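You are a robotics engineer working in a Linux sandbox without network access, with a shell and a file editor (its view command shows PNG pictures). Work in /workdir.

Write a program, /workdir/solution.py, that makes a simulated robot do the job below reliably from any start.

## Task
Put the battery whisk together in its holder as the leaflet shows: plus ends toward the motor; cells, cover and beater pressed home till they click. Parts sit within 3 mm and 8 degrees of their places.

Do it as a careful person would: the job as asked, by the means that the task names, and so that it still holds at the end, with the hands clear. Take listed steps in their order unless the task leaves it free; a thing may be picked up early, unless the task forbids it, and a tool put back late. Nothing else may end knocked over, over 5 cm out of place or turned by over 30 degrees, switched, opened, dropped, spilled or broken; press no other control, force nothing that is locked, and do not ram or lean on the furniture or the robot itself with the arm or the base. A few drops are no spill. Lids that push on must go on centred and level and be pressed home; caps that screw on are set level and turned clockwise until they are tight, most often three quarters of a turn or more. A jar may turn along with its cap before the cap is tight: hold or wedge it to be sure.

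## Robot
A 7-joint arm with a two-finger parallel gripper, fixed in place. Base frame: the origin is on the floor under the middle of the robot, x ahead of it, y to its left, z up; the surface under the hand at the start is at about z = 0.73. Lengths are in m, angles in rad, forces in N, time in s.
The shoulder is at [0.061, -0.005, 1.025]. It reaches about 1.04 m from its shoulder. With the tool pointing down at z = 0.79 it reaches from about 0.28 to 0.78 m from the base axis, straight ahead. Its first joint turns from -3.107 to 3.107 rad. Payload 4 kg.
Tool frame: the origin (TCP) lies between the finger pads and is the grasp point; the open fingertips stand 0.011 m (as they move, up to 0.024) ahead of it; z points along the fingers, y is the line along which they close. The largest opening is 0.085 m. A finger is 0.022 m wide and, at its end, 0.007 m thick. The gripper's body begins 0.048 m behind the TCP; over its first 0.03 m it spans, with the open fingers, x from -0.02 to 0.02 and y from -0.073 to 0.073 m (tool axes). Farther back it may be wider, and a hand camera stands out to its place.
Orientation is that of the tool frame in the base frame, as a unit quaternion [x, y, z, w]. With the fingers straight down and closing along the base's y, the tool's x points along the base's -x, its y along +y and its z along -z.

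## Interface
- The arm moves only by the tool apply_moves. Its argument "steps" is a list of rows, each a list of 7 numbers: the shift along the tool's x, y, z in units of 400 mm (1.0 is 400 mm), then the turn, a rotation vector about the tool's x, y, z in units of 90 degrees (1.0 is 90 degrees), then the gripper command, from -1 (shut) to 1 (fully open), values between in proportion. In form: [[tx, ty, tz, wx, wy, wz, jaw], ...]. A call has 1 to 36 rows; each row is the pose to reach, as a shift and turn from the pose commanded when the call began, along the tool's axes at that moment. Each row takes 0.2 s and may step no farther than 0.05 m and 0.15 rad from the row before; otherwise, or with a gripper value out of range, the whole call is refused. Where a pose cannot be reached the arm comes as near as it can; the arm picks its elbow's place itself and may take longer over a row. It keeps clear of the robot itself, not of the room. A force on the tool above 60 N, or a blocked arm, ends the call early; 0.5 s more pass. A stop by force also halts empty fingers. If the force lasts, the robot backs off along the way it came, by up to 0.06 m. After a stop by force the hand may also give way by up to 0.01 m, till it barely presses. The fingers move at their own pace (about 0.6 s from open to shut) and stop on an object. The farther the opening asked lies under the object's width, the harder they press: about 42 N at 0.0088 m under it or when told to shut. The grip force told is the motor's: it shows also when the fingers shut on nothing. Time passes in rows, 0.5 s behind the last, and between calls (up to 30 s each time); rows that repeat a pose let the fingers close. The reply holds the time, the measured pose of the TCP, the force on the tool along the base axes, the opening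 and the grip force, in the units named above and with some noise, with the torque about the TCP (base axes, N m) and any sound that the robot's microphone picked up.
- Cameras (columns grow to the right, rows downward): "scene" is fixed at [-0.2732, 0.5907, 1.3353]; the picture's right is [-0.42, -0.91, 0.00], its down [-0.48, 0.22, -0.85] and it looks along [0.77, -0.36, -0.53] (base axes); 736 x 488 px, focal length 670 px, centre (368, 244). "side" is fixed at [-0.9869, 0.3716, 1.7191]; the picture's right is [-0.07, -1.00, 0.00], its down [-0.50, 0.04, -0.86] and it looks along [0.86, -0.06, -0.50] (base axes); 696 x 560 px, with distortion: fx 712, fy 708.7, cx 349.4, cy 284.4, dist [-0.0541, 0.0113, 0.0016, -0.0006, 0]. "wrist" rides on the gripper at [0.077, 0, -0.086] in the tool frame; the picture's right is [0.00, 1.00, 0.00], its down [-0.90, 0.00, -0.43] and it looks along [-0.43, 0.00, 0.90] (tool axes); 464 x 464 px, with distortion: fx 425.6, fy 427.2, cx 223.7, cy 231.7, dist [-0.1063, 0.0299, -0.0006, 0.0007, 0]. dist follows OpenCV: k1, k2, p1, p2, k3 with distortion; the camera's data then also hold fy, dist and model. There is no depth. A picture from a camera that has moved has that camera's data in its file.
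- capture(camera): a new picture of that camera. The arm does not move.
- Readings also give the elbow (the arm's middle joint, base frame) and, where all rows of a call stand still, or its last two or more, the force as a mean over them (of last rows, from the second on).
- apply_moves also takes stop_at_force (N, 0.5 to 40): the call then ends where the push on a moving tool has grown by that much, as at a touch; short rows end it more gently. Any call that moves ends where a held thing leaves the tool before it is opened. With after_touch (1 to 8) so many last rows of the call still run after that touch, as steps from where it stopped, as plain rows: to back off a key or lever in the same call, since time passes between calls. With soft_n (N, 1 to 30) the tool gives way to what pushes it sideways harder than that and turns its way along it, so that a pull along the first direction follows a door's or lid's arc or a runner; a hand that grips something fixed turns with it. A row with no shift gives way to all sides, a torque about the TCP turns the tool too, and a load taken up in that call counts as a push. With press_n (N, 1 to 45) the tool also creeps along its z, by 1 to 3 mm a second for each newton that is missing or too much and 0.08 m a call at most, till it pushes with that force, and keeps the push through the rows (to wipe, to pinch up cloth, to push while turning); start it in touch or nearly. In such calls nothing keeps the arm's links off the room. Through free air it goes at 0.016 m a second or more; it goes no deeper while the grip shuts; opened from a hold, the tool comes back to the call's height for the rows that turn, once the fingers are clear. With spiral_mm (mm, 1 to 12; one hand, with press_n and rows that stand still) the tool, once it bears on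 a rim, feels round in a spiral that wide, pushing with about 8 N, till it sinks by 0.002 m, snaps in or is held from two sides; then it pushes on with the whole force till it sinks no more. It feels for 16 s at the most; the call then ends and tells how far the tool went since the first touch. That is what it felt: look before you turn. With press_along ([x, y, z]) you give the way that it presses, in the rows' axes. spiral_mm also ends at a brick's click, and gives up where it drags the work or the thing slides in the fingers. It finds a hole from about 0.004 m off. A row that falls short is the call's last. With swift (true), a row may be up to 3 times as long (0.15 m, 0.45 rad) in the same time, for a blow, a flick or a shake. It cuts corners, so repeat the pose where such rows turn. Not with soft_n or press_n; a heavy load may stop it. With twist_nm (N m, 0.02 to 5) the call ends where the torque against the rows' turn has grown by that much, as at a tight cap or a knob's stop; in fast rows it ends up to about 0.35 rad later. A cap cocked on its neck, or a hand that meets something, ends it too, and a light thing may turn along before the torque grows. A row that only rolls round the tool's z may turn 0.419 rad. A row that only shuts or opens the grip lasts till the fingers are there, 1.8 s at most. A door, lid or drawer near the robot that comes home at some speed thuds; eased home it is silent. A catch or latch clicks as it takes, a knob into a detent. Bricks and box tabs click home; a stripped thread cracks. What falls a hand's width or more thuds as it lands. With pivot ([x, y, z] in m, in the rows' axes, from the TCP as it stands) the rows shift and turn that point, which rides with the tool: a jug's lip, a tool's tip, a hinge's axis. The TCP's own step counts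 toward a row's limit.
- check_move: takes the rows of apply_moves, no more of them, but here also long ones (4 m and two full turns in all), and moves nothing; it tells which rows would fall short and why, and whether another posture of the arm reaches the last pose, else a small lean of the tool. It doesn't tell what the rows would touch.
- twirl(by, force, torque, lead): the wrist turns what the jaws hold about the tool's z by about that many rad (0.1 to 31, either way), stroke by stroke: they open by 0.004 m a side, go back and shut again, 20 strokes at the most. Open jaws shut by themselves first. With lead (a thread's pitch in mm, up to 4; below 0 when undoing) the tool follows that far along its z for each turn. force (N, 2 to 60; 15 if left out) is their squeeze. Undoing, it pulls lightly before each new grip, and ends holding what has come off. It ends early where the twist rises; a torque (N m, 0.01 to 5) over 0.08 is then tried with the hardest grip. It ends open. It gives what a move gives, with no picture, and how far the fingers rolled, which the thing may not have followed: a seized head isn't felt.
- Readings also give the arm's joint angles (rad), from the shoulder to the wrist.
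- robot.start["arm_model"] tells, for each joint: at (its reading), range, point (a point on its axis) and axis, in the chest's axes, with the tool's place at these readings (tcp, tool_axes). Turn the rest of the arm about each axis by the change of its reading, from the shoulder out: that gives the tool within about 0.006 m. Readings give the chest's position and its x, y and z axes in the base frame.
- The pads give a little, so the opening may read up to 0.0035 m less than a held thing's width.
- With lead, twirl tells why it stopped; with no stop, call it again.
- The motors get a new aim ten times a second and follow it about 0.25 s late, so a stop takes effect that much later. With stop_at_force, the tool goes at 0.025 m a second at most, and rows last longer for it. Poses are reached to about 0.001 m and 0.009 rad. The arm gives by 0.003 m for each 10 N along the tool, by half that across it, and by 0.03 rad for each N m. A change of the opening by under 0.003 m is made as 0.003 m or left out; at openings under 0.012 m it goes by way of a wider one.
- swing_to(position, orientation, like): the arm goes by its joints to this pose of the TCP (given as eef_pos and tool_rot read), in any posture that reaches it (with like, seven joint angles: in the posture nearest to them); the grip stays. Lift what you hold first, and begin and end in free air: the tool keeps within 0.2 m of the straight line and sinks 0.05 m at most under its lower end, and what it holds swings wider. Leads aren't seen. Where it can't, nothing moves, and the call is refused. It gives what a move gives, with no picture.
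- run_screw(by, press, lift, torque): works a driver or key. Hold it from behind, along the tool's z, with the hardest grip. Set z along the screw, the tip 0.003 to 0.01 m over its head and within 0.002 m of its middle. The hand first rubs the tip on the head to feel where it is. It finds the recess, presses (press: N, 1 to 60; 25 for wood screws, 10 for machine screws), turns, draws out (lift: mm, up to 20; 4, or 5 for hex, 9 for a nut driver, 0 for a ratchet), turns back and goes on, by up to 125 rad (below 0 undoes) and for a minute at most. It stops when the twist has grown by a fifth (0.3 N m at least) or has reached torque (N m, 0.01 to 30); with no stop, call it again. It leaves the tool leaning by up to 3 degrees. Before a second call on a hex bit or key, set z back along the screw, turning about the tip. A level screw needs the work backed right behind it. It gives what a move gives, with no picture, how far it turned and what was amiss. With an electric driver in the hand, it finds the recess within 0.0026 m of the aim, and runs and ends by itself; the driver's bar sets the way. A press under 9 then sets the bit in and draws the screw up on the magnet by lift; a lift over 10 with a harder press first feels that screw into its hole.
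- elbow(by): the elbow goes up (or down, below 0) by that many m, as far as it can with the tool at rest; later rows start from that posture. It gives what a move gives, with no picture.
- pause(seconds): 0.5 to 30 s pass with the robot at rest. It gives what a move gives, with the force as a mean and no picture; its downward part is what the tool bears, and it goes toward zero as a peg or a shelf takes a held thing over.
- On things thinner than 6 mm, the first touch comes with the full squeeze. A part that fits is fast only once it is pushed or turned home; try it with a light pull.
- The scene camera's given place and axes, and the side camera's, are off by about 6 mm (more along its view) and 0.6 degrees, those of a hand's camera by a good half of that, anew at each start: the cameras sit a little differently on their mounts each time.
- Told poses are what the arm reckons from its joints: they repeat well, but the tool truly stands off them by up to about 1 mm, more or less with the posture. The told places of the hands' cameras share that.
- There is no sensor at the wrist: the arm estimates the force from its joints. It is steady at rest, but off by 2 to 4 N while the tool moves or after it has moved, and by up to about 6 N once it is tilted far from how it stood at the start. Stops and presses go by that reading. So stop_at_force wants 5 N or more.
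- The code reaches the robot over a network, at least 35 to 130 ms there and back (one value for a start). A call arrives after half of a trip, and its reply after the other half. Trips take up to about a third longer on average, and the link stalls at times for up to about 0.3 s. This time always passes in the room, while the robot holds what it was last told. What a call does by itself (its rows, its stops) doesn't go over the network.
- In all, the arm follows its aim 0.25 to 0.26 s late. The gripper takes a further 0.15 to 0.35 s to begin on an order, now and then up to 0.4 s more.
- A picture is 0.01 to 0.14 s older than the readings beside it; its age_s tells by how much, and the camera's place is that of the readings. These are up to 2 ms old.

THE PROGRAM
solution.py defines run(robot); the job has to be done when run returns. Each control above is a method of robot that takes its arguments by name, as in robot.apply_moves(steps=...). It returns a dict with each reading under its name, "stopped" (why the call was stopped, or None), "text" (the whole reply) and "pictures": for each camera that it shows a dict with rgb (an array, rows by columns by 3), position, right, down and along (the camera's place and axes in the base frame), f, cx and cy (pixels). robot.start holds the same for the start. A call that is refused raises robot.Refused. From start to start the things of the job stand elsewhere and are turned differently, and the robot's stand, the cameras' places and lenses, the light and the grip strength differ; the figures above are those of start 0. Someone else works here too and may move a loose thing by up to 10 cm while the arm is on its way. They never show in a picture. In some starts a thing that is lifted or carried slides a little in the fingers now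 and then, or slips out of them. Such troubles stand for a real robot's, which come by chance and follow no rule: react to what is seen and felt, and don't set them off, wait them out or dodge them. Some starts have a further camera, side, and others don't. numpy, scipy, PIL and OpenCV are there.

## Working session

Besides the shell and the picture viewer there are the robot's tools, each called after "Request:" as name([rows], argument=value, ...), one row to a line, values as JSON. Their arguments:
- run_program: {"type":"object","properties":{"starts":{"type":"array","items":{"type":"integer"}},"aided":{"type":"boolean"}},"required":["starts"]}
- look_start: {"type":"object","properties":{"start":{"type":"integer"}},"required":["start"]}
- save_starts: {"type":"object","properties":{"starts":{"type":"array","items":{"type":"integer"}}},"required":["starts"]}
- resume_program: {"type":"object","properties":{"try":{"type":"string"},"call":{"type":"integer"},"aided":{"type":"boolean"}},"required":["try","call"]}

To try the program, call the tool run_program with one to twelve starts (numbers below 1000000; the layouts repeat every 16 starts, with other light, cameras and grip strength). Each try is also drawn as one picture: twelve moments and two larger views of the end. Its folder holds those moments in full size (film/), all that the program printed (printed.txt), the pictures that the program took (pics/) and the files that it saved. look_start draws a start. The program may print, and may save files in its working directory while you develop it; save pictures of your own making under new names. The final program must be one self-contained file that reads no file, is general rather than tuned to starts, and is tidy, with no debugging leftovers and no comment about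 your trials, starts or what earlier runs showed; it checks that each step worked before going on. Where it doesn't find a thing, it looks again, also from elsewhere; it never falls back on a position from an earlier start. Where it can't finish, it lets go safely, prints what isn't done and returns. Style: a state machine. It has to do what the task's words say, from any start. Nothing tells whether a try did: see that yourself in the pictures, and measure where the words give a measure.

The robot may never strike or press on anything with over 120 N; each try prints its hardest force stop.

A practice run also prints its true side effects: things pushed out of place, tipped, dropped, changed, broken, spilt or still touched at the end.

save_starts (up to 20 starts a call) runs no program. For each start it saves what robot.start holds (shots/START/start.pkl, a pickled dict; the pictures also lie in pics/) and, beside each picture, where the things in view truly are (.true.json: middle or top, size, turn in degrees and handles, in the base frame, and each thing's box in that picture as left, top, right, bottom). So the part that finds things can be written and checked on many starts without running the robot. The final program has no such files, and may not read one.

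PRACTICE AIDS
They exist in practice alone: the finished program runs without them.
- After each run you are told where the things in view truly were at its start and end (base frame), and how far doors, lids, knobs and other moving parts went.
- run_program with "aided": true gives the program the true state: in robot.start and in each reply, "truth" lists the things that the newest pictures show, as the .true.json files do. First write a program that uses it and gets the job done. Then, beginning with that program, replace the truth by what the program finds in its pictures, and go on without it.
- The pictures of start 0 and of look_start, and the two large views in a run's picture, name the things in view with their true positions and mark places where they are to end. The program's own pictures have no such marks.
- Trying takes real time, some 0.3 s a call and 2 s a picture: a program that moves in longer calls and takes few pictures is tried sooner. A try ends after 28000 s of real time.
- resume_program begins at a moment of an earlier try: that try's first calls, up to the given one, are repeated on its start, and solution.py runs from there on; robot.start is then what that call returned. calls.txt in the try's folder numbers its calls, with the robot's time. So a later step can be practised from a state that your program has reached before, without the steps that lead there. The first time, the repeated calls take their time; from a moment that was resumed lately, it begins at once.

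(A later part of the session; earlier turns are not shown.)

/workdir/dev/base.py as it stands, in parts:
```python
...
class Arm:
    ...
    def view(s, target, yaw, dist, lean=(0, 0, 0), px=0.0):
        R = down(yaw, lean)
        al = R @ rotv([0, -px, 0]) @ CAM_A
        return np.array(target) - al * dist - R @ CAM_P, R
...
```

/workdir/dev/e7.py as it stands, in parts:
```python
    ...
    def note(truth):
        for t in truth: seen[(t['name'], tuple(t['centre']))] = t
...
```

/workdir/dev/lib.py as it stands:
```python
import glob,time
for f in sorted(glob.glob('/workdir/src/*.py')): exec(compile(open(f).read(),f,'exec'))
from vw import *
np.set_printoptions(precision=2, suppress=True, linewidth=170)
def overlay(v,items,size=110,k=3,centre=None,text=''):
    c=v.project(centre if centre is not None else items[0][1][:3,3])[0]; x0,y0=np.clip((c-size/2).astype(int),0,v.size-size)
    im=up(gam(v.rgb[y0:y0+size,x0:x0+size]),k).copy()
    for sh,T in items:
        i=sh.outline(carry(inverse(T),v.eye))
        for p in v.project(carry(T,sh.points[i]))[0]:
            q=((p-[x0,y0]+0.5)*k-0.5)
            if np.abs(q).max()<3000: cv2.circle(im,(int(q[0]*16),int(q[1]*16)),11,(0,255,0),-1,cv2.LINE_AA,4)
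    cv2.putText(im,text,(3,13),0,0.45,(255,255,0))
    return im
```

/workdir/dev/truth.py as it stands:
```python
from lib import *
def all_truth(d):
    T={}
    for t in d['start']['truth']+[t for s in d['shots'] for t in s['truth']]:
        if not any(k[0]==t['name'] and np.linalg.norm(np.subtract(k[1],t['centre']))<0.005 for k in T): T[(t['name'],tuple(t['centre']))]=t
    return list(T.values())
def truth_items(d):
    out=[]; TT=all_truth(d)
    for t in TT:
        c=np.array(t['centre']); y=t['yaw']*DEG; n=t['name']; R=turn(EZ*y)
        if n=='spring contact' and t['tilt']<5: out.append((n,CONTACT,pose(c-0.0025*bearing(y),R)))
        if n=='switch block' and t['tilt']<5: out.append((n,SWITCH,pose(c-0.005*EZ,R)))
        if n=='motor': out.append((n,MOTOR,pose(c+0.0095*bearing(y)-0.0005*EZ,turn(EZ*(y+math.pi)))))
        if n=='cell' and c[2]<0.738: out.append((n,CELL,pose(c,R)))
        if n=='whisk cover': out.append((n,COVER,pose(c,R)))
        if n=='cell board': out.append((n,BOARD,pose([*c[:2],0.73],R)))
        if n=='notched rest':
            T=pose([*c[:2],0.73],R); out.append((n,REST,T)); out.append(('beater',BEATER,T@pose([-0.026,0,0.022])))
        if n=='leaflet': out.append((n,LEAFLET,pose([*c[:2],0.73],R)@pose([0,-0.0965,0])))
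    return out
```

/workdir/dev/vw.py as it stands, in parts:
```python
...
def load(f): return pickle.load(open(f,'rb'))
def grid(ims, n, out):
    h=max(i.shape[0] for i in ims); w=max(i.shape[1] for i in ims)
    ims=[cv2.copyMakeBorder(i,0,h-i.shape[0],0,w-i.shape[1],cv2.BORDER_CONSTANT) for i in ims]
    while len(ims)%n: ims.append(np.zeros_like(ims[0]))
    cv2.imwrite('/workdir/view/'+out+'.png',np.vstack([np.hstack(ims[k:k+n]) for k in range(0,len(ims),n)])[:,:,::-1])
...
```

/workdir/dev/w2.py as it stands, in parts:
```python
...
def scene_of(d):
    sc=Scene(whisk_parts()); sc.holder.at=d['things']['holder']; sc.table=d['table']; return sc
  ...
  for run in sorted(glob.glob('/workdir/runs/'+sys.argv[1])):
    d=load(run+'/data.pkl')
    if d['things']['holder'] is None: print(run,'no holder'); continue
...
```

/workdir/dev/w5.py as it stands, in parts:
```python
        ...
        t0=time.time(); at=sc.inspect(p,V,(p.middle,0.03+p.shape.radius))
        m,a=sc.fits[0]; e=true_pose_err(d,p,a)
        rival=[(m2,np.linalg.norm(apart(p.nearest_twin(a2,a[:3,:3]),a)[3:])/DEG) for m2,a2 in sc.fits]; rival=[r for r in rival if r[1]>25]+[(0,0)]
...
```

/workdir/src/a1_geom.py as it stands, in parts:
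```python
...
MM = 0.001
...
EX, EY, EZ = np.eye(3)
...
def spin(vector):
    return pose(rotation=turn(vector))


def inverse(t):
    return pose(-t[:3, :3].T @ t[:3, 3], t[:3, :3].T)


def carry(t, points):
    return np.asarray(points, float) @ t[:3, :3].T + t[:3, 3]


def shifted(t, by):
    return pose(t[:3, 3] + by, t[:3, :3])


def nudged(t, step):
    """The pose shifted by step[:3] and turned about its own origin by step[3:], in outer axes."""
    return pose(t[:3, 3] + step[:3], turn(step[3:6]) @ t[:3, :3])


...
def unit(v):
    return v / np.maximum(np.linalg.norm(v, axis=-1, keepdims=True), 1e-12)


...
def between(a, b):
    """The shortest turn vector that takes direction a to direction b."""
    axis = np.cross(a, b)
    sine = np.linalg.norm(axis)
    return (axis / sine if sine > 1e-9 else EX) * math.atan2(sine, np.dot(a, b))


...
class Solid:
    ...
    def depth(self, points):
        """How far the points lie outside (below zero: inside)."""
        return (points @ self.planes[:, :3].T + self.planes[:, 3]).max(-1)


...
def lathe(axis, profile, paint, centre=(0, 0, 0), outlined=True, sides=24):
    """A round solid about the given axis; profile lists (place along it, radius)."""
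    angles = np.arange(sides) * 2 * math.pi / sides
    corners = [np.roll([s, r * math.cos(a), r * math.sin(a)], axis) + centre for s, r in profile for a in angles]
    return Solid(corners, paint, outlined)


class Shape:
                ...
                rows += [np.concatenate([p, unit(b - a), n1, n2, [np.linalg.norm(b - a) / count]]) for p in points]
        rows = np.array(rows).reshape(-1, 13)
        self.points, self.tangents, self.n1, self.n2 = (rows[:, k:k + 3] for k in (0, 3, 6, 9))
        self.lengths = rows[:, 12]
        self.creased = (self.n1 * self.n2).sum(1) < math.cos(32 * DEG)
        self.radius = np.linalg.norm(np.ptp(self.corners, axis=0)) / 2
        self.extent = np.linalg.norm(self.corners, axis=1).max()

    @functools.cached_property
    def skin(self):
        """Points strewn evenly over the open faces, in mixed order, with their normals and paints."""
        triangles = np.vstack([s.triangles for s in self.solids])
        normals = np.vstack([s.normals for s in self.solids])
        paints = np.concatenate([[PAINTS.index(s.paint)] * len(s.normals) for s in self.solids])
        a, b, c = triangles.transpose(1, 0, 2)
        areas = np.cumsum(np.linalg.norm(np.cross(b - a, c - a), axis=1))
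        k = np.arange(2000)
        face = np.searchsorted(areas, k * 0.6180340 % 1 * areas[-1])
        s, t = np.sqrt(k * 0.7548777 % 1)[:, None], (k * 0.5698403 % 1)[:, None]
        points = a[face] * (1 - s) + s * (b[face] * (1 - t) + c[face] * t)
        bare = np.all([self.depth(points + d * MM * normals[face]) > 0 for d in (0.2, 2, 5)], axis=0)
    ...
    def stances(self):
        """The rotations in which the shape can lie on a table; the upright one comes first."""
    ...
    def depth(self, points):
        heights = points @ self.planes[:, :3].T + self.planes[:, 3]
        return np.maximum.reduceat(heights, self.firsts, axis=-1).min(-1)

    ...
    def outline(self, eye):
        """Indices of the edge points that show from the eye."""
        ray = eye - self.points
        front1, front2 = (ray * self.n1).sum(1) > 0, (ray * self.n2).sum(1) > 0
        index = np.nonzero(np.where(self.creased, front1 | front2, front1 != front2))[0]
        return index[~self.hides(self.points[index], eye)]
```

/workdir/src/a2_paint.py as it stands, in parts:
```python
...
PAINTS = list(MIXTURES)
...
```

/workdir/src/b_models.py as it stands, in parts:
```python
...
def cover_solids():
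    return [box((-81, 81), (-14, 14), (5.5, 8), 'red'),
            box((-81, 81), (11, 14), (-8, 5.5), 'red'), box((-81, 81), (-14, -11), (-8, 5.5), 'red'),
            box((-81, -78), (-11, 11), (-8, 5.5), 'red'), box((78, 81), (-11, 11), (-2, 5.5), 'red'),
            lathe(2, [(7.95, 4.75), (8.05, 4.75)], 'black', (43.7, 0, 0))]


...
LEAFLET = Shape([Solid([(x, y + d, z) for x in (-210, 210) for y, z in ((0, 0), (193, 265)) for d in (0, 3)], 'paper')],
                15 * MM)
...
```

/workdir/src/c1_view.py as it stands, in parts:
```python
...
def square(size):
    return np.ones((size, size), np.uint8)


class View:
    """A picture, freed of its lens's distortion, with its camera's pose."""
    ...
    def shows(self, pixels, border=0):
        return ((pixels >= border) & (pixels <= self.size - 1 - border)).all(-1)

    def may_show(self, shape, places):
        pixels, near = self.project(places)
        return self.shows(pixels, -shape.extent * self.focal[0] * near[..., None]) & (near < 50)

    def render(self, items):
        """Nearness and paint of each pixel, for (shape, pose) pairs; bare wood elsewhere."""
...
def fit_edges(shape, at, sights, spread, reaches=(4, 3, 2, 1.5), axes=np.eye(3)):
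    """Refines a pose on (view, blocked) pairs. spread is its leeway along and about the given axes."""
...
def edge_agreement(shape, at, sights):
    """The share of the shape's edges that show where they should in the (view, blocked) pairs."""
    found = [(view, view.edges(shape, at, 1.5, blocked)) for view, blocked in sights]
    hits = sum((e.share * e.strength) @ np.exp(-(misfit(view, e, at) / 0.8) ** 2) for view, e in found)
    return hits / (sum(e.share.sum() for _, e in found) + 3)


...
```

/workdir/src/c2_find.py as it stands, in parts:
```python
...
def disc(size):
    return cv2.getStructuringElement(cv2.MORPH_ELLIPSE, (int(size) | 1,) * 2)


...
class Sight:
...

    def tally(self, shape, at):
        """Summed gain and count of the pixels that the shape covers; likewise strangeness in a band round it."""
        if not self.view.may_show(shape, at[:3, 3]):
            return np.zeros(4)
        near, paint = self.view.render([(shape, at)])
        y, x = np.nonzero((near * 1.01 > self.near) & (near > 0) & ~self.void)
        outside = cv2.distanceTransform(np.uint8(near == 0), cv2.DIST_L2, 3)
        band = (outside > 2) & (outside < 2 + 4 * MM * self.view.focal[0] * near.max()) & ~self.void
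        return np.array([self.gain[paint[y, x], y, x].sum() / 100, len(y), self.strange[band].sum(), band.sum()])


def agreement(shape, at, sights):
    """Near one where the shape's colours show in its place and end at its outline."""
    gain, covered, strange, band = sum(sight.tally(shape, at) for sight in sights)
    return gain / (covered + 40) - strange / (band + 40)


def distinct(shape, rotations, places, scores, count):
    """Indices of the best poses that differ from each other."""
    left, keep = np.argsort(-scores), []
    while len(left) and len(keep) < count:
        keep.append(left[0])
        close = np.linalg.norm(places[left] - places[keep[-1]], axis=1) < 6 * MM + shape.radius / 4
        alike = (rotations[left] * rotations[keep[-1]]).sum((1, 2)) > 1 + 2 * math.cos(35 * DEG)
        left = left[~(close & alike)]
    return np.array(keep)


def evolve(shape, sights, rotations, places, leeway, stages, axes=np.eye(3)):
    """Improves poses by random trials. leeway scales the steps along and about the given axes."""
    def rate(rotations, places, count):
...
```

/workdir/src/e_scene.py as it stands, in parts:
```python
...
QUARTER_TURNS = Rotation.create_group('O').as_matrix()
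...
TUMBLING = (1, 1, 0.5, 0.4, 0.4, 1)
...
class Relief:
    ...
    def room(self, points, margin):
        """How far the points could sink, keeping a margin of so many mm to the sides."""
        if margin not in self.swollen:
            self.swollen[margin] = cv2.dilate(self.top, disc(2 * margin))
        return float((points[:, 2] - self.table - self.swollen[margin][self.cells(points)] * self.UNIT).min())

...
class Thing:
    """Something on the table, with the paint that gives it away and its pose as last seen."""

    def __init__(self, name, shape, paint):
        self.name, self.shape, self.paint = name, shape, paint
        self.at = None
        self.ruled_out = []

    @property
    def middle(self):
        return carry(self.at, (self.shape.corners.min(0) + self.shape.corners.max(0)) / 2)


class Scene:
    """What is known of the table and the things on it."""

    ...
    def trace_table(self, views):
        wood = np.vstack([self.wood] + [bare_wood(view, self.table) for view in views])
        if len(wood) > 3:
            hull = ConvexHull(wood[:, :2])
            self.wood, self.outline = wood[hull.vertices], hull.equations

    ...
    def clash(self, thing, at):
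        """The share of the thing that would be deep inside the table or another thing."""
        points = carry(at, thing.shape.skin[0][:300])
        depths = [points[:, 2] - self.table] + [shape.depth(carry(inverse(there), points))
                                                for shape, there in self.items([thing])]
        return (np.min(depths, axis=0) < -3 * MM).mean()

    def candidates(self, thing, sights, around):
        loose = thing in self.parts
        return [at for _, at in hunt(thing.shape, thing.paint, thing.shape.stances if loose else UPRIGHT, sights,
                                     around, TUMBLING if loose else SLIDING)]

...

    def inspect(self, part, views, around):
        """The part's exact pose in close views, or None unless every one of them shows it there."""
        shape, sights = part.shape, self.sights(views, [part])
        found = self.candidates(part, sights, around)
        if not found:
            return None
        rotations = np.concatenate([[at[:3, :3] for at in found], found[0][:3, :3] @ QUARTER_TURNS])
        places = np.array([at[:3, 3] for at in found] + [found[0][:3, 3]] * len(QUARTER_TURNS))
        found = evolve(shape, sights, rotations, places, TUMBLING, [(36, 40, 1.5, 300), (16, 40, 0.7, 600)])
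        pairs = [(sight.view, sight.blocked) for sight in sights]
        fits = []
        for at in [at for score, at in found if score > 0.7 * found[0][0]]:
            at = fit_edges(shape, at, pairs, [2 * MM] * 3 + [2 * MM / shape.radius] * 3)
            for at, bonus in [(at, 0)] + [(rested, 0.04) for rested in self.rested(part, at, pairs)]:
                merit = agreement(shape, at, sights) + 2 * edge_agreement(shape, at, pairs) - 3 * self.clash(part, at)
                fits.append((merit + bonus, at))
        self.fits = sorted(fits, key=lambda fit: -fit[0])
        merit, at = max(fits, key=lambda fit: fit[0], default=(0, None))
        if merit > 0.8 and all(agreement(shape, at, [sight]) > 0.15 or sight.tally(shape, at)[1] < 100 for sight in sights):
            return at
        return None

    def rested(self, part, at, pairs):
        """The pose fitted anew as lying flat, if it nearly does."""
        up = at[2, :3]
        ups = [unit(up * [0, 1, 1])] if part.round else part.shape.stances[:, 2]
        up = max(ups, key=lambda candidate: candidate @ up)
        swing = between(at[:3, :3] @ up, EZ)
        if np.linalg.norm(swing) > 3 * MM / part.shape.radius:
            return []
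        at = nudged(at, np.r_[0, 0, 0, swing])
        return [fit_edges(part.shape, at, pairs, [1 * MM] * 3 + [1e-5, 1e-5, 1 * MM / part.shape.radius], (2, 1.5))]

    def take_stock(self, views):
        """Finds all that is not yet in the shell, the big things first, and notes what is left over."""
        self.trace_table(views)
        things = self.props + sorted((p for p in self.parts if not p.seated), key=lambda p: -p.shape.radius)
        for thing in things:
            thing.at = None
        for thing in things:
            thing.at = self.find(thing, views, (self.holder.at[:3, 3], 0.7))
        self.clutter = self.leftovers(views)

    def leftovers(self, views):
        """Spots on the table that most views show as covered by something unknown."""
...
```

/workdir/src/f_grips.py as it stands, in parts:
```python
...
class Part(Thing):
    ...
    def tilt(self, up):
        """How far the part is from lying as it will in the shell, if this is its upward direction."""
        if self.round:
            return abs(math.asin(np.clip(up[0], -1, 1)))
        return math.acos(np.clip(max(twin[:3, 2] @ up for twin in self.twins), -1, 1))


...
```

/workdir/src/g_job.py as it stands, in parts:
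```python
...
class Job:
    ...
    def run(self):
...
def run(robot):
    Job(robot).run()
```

View /workdir/view/o.png

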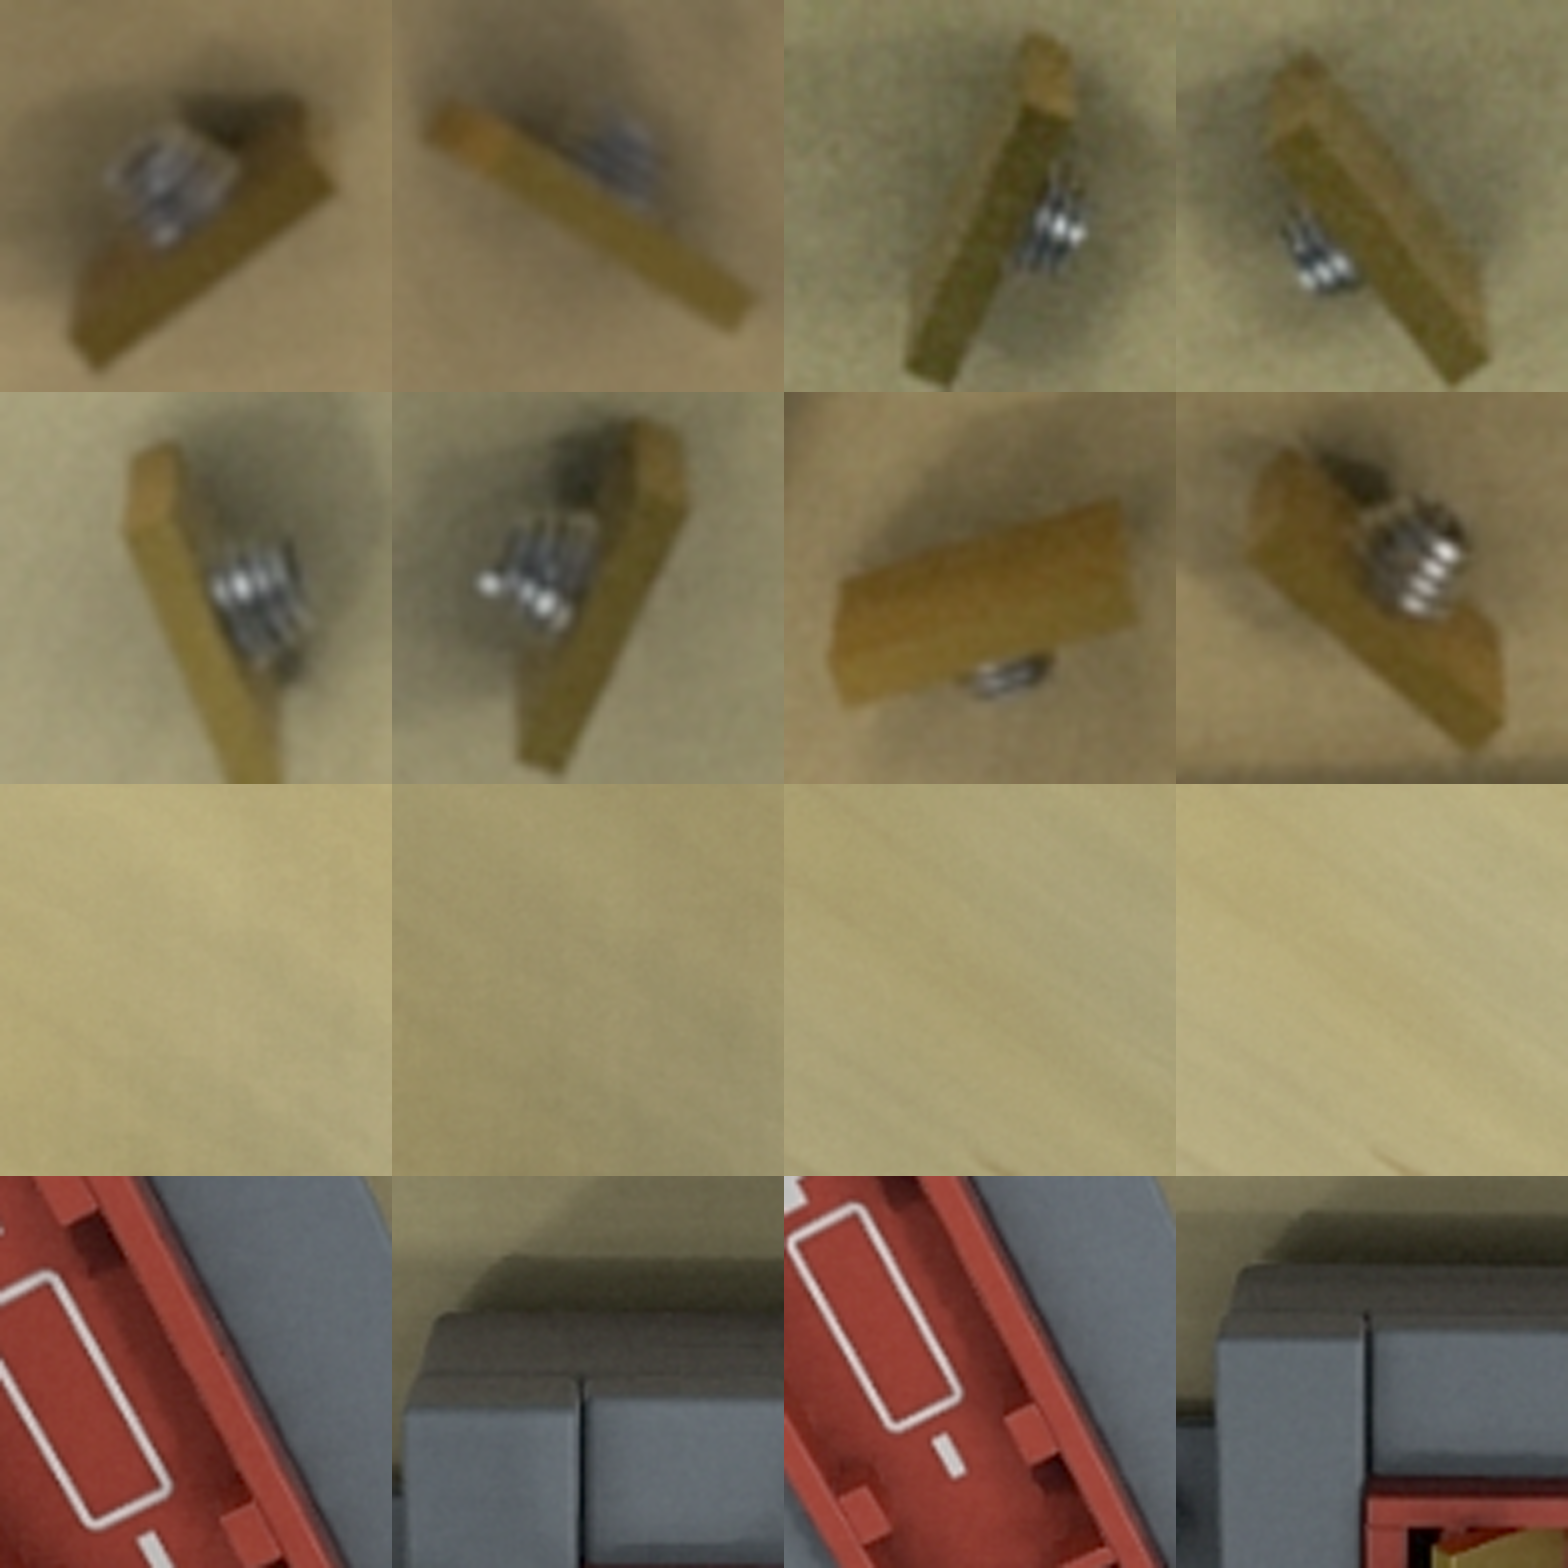

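```bash
cd /workdir && ./py - <<'E'
import re
def sub(f,a,b):
    s=open(f).read(); assert s.count(a)==1,(f,a,s.count(a)); open(f,'w').write(s.replace(a,b))
sub('src/b_models.py',"lathe(2, [(7.95, 4.75), (8.05, 4.75)], 'black', (43.7, 0, 0))]","lathe(2, [(5.45, 4.75), (8.05, 4.75)], 'black', (43.7, 0, 0))]")
f='src/c2_find.py'
s=open(f).read()
a=s.index("    def tally(self"); b=s.index("def distinct(")
s=s[:a]+'''    def tally(self, shape, at):
        """Summed gain and count of the shape's pixels, for each paint; last, strangeness and count round it."""
        sums = np.zeros((2, len(PAINTS) + 1))
        if self.view.may_show(shape, at[:3, 3]):
            near, paint = self.view.render([(shape, at)])
            y, x = np.nonzero((near * 1.01 > self.near) & (near > 0) & ~self.void)
            outside = cv2.distanceTransform(np.uint8(near == 0), cv2.DIST_L2, 3)
            band = (outside > 2) & (outside < 2 + 4 * MM * self.view.focal[0] * near.max()) & ~self.void
            sums[:, :-1] = [np.bincount(paint[y, x], w, len(PAINTS)) for w in (self.gain[paint[y, x], y, x] / 100, None)]
            sums[:, -1] = self.strange[band].sum(), band.sum()
        return sums


def agreement(shape, at, sights, detail=0.0):
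    """Near one where the shape's colours show in its place and end at its outline.

    With detail, that share of the verdict goes to each paint alike, however little of it shows.
    """
    gains, counts = sum(sight.tally(shape, at) for sight in sights)
    whole = gains[:-1].sum() / (counts[:-1].sum() + 40)
    each = (gains / (counts + 40))[np.unique(shape.skin[2])].mean()
    return (1 - detail) * whole + detail * each - gains[-1] / (counts[-1] + 40)


def likelihood(shape, at, sights):
    """Colours and edges in one figure: about two where the shape shows clearly."""
    return agreement(shape, at, sights, 0.4) + 2 * edge_agreement(shape, at, [sight.pair for sight in sights])


'''+s[b:]
s=s.replace('''    @property
    def blocked(self):
        return cv2.dilate(self.near, square(5))
''','''    @functools.cached_property
    def pair(self):
        """The view, with the nearness of what might hide an edge."""
        return self.view, cv2.dilate(self.near, square(5))
''')
open(f,'w').write(s)

f='src/e_scene.py'
sub(f,'''        """How far the points could sink, keeping a margin of so many mm to the sides."""
        if margin not in self.swollen:
            self.swollen[margin] = cv2.dilate(self.top, disc(2 * margin))
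''','''        """How far the points could sink, keeping a margin of so many mm to the sides; below zero, an overlap."""
        if margin not in self.swollen:
            self.swollen[margin] = (cv2.dilate if margin > 0 else cv2.erode)(self.top, disc(2 * abs(margin)))
''')
s=open(f).read()
a=s.index("    def inspect(self"); b=s.index("    def take_stock(")
s=s[:a]+'''    def inspect(self, part, views, around):
        """The part's exact pose in close views, or None unless every one of them shows it there."""
        shape, sights, relief = part.shape, self.sights(views, [part]), self.relief([part])
        found = self.candidates(part, sights, around)
        if not found:
            return None
        rotations = np.concatenate([[at[:3, :3] for at in found], found[0][:3, :3] @ QUARTER_TURNS])
        places = np.array([at[:3, 3] for at in found] + [found[0][:3, 3]] * len(QUARTER_TURNS))
        found = evolve(shape, sights, rotations, places, TUMBLING, [(36, 40, 1.5, 300), (16, 40, 0.7, 600)])
        pairs, fits = [sight.pair for sight in sights], []
        for at in [at for score, at in found if score > max(0.05, 0.6 * found[0][0])]:
            at = fit_edges(shape, at, pairs, [2 * MM] * 3 + [2 * MM / shape.radius] * 3)
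            for at, bonus in [(at, 0)] + self.rested(part, at, pairs, relief):
                sunk = max(0.0, self.table - carry(at, shape.corners)[:, 2].min() - 1 * MM) / MM
                fits.append((likelihood(shape, at, sights) + bonus - 3 * self.clash(part, at) - 0.15 * sunk, at))
        merit, at = max(fits, key=lambda fit: fit[0], default=(0, None))
        note('fits', fits)
        if merit > 0.8 and all(agreement(shape, at, [sight]) > 0.15 for sight in sights):
            return at
        return None

    @staticmethod
    def rested(part, at, pairs, relief):
        """The pose fitted anew as lying flat on what is under it, if it nearly does, and how likely that is."""
        shape, up = part.shape, at[2, :3]
        up = max([unit(up * [0, 1, 1])] if part.round else shape.stances[:, 2], key=lambda stance: stance @ up)
        swing = between(at[:3, :3] @ up, EZ)
        at = nudged(at, np.r_[0, 0, 0, swing])
        sink = relief.room(carry(at, np.vstack([shape.skin[0], shape.corners])), -2)
        if np.linalg.norm(swing) > 4 * MM / shape.radius or abs(sink) > 4 * MM:
            return []
        spread = [1 * MM, 1 * MM, 0.05 * MM, 1e-5, 1e-5, 1 * MM / shape.radius]
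        return [(fit_edges(shape, shifted(at, -sink * EZ), pairs, spread, (3, 2, 1.5)),
                 0.2 if part.tilt(up) < 0.1 else 0.08)]

    def refresh(self, part, views):
        """Fits the part's neighbours anew in its close views, and notes what else lies round it."""
        for thing in self.props + [p for p in self.parts if not p.seated and p is not part]:
            if thing.at is None or thing.shape is LEAFLET or part.distance(thing) > 40 * MM:
                continue
            if thing in self.props:
                pairs = [sight.pair for sight in self.sights(views, [thing])]
                thing.at = fit_edges(thing.shape, thing.at, pairs, [2 * MM, 2 * MM, 1e-5, 1e-5, 1e-5, 0.02])
            elif (at := self.inspect(thing, views, (thing.middle, thing.shape.radius))) is not None:
                thing.at = at
        near = [np.linalg.norm(spots - part.middle, axis=1) < 70 * MM for spots in (self.clutter, fresh := self.leftovers(views))]
        self.clutter = np.vstack([self.clutter[~near[0]], fresh[near[1]]])

'''+s[b:]
s=s.replace('''        return carry(self.at, (self.shape.corners.min(0) + self.shape.corners.max(0)) / 2)
''','''        return carry(self.at, (self.shape.corners.min(0) + self.shape.corners.max(0)) / 2)

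    def distance(self, other):
        return other.shape.depth(carry(inverse(other.at) @ self.at, self.shape.points)).min()
''')
open(f,'w').write(s)
s=open('dev/lib.py').read()
s=s.replace("import glob,time\n","import glob,time\nNOTES={}\ndef note(k,v): NOTES[k]=v\n")
open('dev/lib.py','w').write(s)
s=open('dev/w5.py').read()
s=s.replace("        m,a=sc.fits[0];","        sc.fits=sorted(NOTES.pop('fits',[]),key=lambda f:-f[0])\n        if not sc.fits: print(run[-2:],p.name,'nothing'); continue\n        m,a=sc.fits[0];")
open('dev/w5.py','w').write(s)
E
./py dev/w5.py '01[02]_*'
```

```text
Traceback (most recent call last):
  File "/workdir/dev/w5.py", line 1, in <module>
    from w2 import *
  File "/workdir/dev/w2.py", line 1, in <module>
    from truth import *
  File "/workdir/dev/truth.py", line 1, in <module>
    from lib import *
  File "/workdir/dev/lib.py", line 4, in <module>
    for f in sorted(glob.glob('/workdir/src/*.py')): exec(compile(open(f).read(),f,'exec'))
                                                          ~~~~~~~^^^^^^^^^^^^^^^^^^^^^^^^^
  File "/workdir/src/e_scene.py", line 182
    near = [np.linalg.norm(spots - part.middle, axis=1) < 70 * MM for spots in (self.clutter, fresh := self.leftovers(views))]
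                                                                                              ^^^^^^^^^^^^^^^^^^^^^^^^^^^^^^
SyntaxError: assignment expression cannot be used in a comprehension iterable expression
```

```bash
cd /workdir && cat > dev/ed.py <<'E'
def sub(f,a,b):
    s=open(f).read(); assert s.count(a)==1,(f,a,s.count(a)); open(f,'w').write(s.replace(a,b))
def span(f,a,b,new):
    s=open(f).read(); i=s.index(a); j=s.index(b,i) if b else len(s); open(f,'w').write(s[:i]+new+s[j:])
E
./py - <<'E'
from ed import *
span('src/e_scene.py',"        near = [np.linalg.norm(spots","\n    def take_stock",'''        old, new = self.clutter, self.leftovers(views)
        self.clutter = np.vstack([old[np.linalg.norm(old - part.middle, axis=1) > 70 * MM],
                                  new[np.linalg.norm(new - part.middle, axis=1) < 70 * MM]])
''')
E
./py dev/w5.py '01[02]_*'
```

```text
32 switch block   True merit 1.11 ag 0.54 rival 0.96@ 49 [nan nan nan] [nan nan nan] z0 0.3 0.5s
32 motor          True merit 1.85 ag 0.59 rival 1.54@ 82 [1.1 1.3 0.2] [ -0.  -0. -11.] z0 -0.0 0.7s
32 front cell     True merit 2.04 ag 0.75 rival 1.50@180 [-0.5  0.4  0.2] [ 0. -0. -1.] z0 -0.0 0.6s
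32 rear cell      True merit 2.03 ag 0.78 rival 1.48@180 [-1.8 -1.3  0.1] [-0.  0. -1.] z0 -0.0 0.6s
32 cover          True merit 1.93 ag 0.78 rival 1.83@180 [-0.3 -0.4  0.2] [ 0. -0. -0.] z0 -0.0 0.6s
32 beater         False merit 0.44 ag 0.40 rival -2.15@157 [nan nan nan] [nan nan nan] z0 -2.1 0.5s
36 spring contact True merit 1.98 ag 0.69 rival 1.89@180 [ 1.2  0.3 -0.5] [0. 0. 0.] z0 0.0 0.3s
36 switch block   True merit 1.98 ag 0.58 rival 0.00@  0 [0.8 0.5 0.6] [0. 1. 0.] z0 0.9 0.3s
36 motor          True merit 1.78 ag 0.61 rival 1.49@ 79 [-0.6  2.   0.3] [ -2.  -3. -11.] z0 0.3 0.6s
36 front cell     True merit 2.04 ag 0.77 rival 1.58@180 [ 1.4  1.1 -0.5] [ 0.  0. -0.] z0 -0.0 0.5s
36 rear cell      True merit 1.82 ag 0.78 rival 1.36@179 [nan nan nan] [nan nan nan] z0 -0.3 0.3s
36 cover          True merit 2.05 ag 0.71 rival 1.96@180 [ 0.8  0.  -0.6] [ 0. -1. -0.] z0 -1.5 0.4s
36 beater         False merit 0.15 ag 0.21 rival -3.19@153 [nan nan nan] [nan nan nan] z0 -0.4 0.5s
46 motor          True merit 1.85 ag 0.58 rival 1.43@ 82 [ 0.2 -1.2 -1.3] [  0.   0. -10.] z0 0.0 0.6s
46 front cell     True merit 2.21 ag 0.77 rival 0.00@  0 [-1.4  0.4 -1.3] [ 0.  0. -0.] z0 0.0 0.3s
46 rear cell      True merit 1.57 ag 0.71 rival 1.11@176 [nan nan nan] [nan nan nan] z0 0.8 0.4s
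46 cover          True merit 2.20 ag 0.78 rival 2.06@180 [-1.3 -0.4 -1.3] [ 0. -0. -0.] z0 -0.0 0.5s
46 beater         True merit 2.35 ag 0.74 rival 0.00@  0 [-1.2 -1.4 -1.6] [ 0.  0. -1.] z0 10.1 0.5s
38 spring contact True merit 2.23 ag 0.69 rival 2.06@180 [ 0.3 -0.4 -0.2] [-0. -0. -0.] z0 0.0 0.4s
38 switch block   True merit 2.14 ag 0.61 rival 0.00@  0 [ 1.1 -0.1  0.9] [-0. -1. -0.] z0 0.9 0.2s
38 motor          True merit 1.81 ag 0.61 rival 1.42@ 82 [ 2.3  0.3 -0.2] [  0.   0. -11.] z0 -0.0 0.6s
38 front cell     True merit 2.14 ag 0.73 rival 1.51@180 [ 1.4 -0.5 -0.2] [ 0.  0. -1.] z0 -0.0 0.5s
38 rear cell      True merit 2.13 ag 0.75 rival 0.00@  0 [ 0.6  0.6 -0.2] [ 0. -0. -1.] z0 -0.0 0.4s
38 cover          True merit 1.96 ag 0.79 rival 1.69@180 [ 1.4 -0.4 -0.2] [  0.  -0. 180.] z0 -0.0 0.5s
38 beater         True merit 2.22 ag 0.66 rival 0.00@  0 [ 2.  -1.6 -0.4] [ 0.  0. -0.] z0 10.0 0.4s
40 spring contact True merit 2.03 ag 0.68 rival 1.96@180 [-0.9  0.  -0.6] [0. 0. 0.] z0 -0.0 0.3s
40 switch block   False merit 0.46 ag 0.06 rival 0.37@ 87 [nan nan nan] [nan nan nan] z0 -0.0 0.5s
40 motor          True merit 1.78 ag 0.57 rival 1.52@ 82 [-0.8  2.5 -0.6] [ -0.  -0. -11.] z0 -0.0 0.6s
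40 front cell     True merit 1.94 ag 0.76 rival 1.22@180 [-0.6  1.3 -0.7] [ 0. -0. -0.] z0 -0.0 0.5s
40 rear cell      True merit 1.90 ag 0.76 rival 1.52@180 [nan nan nan] [nan nan nan] z0 -0.6 0.5s
40 cover          True merit 1.84 ag 0.74 rival 1.74@180 [-0.7  0.8 -1.7] [ 0.  0. -0.] z0 -1.4 0.6s
40 beater         True merit 2.18 ag 0.69 rival 0.00@  0 [-0.  -0.8 -0.9] [-0. -0. -0.] z0 10.8 0.4s
41 spring contact True merit 2.10 ag 0.75 rival 1.95@180 [-0.6  0.4 -0.4] [-0.  0. -0.] z0 -0.0 0.4s
41 switch block   True merit 2.23 ag 0.59 rival 0.00@  0 [-1.4  0.5 -0.3] [0. 0. 0.] z0 0.0 0.3s
41 motor nothing
41 front cell     True merit 2.19 ag 0.76 rival 1.36@180 [-1.9  0.8 -0.4] [0. 0. 0.] z0 0.0 0.5s
41 rear cell      True merit 2.11 ag 0.79 rival 1.52@180 [-1.5  0.3 -0.4] [-0.  0. -0.] z0 -0.0 0.5s
41 cover          True merit 2.31 ag 0.79 rival 2.14@180 [-0.3 -0.3 -0.4] [ 0.  0. -0.] z0 -0.0 0.4s
```

```bash
cd /workdir && cat > dev/w7.py <<'E'
from w2 import *
ims=[]
for run in sorted(glob.glob('/workdir/runs/01[02]_*')):
    d=load(run+'/data.pkl'); sc=scene_of(d)
    for t in sc.props+sc.parts: t.at=d['things'][t.name]
    sc.trace_table([View(s['pic'],d['mount'],s['gap']) for s in d['shots'] if s['tag']=='survey'])
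    p=sc.parts[5]
    V=[View(s['pic'],d['mount'],s['gap']) for s in d['shots'] if s['tag']=='choose' and s['part']==p.name]
    at=sc.inspect(p,V,(p.middle,0.1)); S=sc.sights(V,[p])
    for T in (at,at@spin(EZ*math.pi)):
        g,c=sum(s.tally(p.shape,T) for s in S); print(run[-2:],(g/(c+1e-9))[[2,7]],c[[2,7]],edge_agreement(p.shape,T,[s.pair for s in S]))
    ims+=[overlay(v,[(p.shape,at)],300,1,text=run[-2:]) for v in V]
grid(ims,4,'o')
E
./py dev/w7.py
```

```text
32 [0.81 0.35] [28194.   428.] 0.5227021732812049
32 [ 0.81 -0.06] [28273.   349.] 0.5087681958132041
36 [ 0.8  -0.02] [26736.   370.] 0.7221832162483774
36 [0.8  0.23] [26690.   407.] 0.753035079399754
46 [0.81 0.29] [27383.   424.] 0.6618219682934972
46 [ 0.8  -0.02] [27463.   344.] 0.6214565409902727
38 [0.82 0.29] [27600.   395.] 0.6018951948278851
38 [ 0.82 -0.06] [27598.   397.] 0.5691825778801604
40 [0.8  0.28] [28537.   422.] 0.48116661922788106
40 [ 0.8 -0. ] [28609.   350.] 0.4614117069091363
41 [0.82 0.26] [26523.   374.] 0.7153636287286246
41 [ 0.82 -0.06] [26465.   424.] 0.6644885914154862
```

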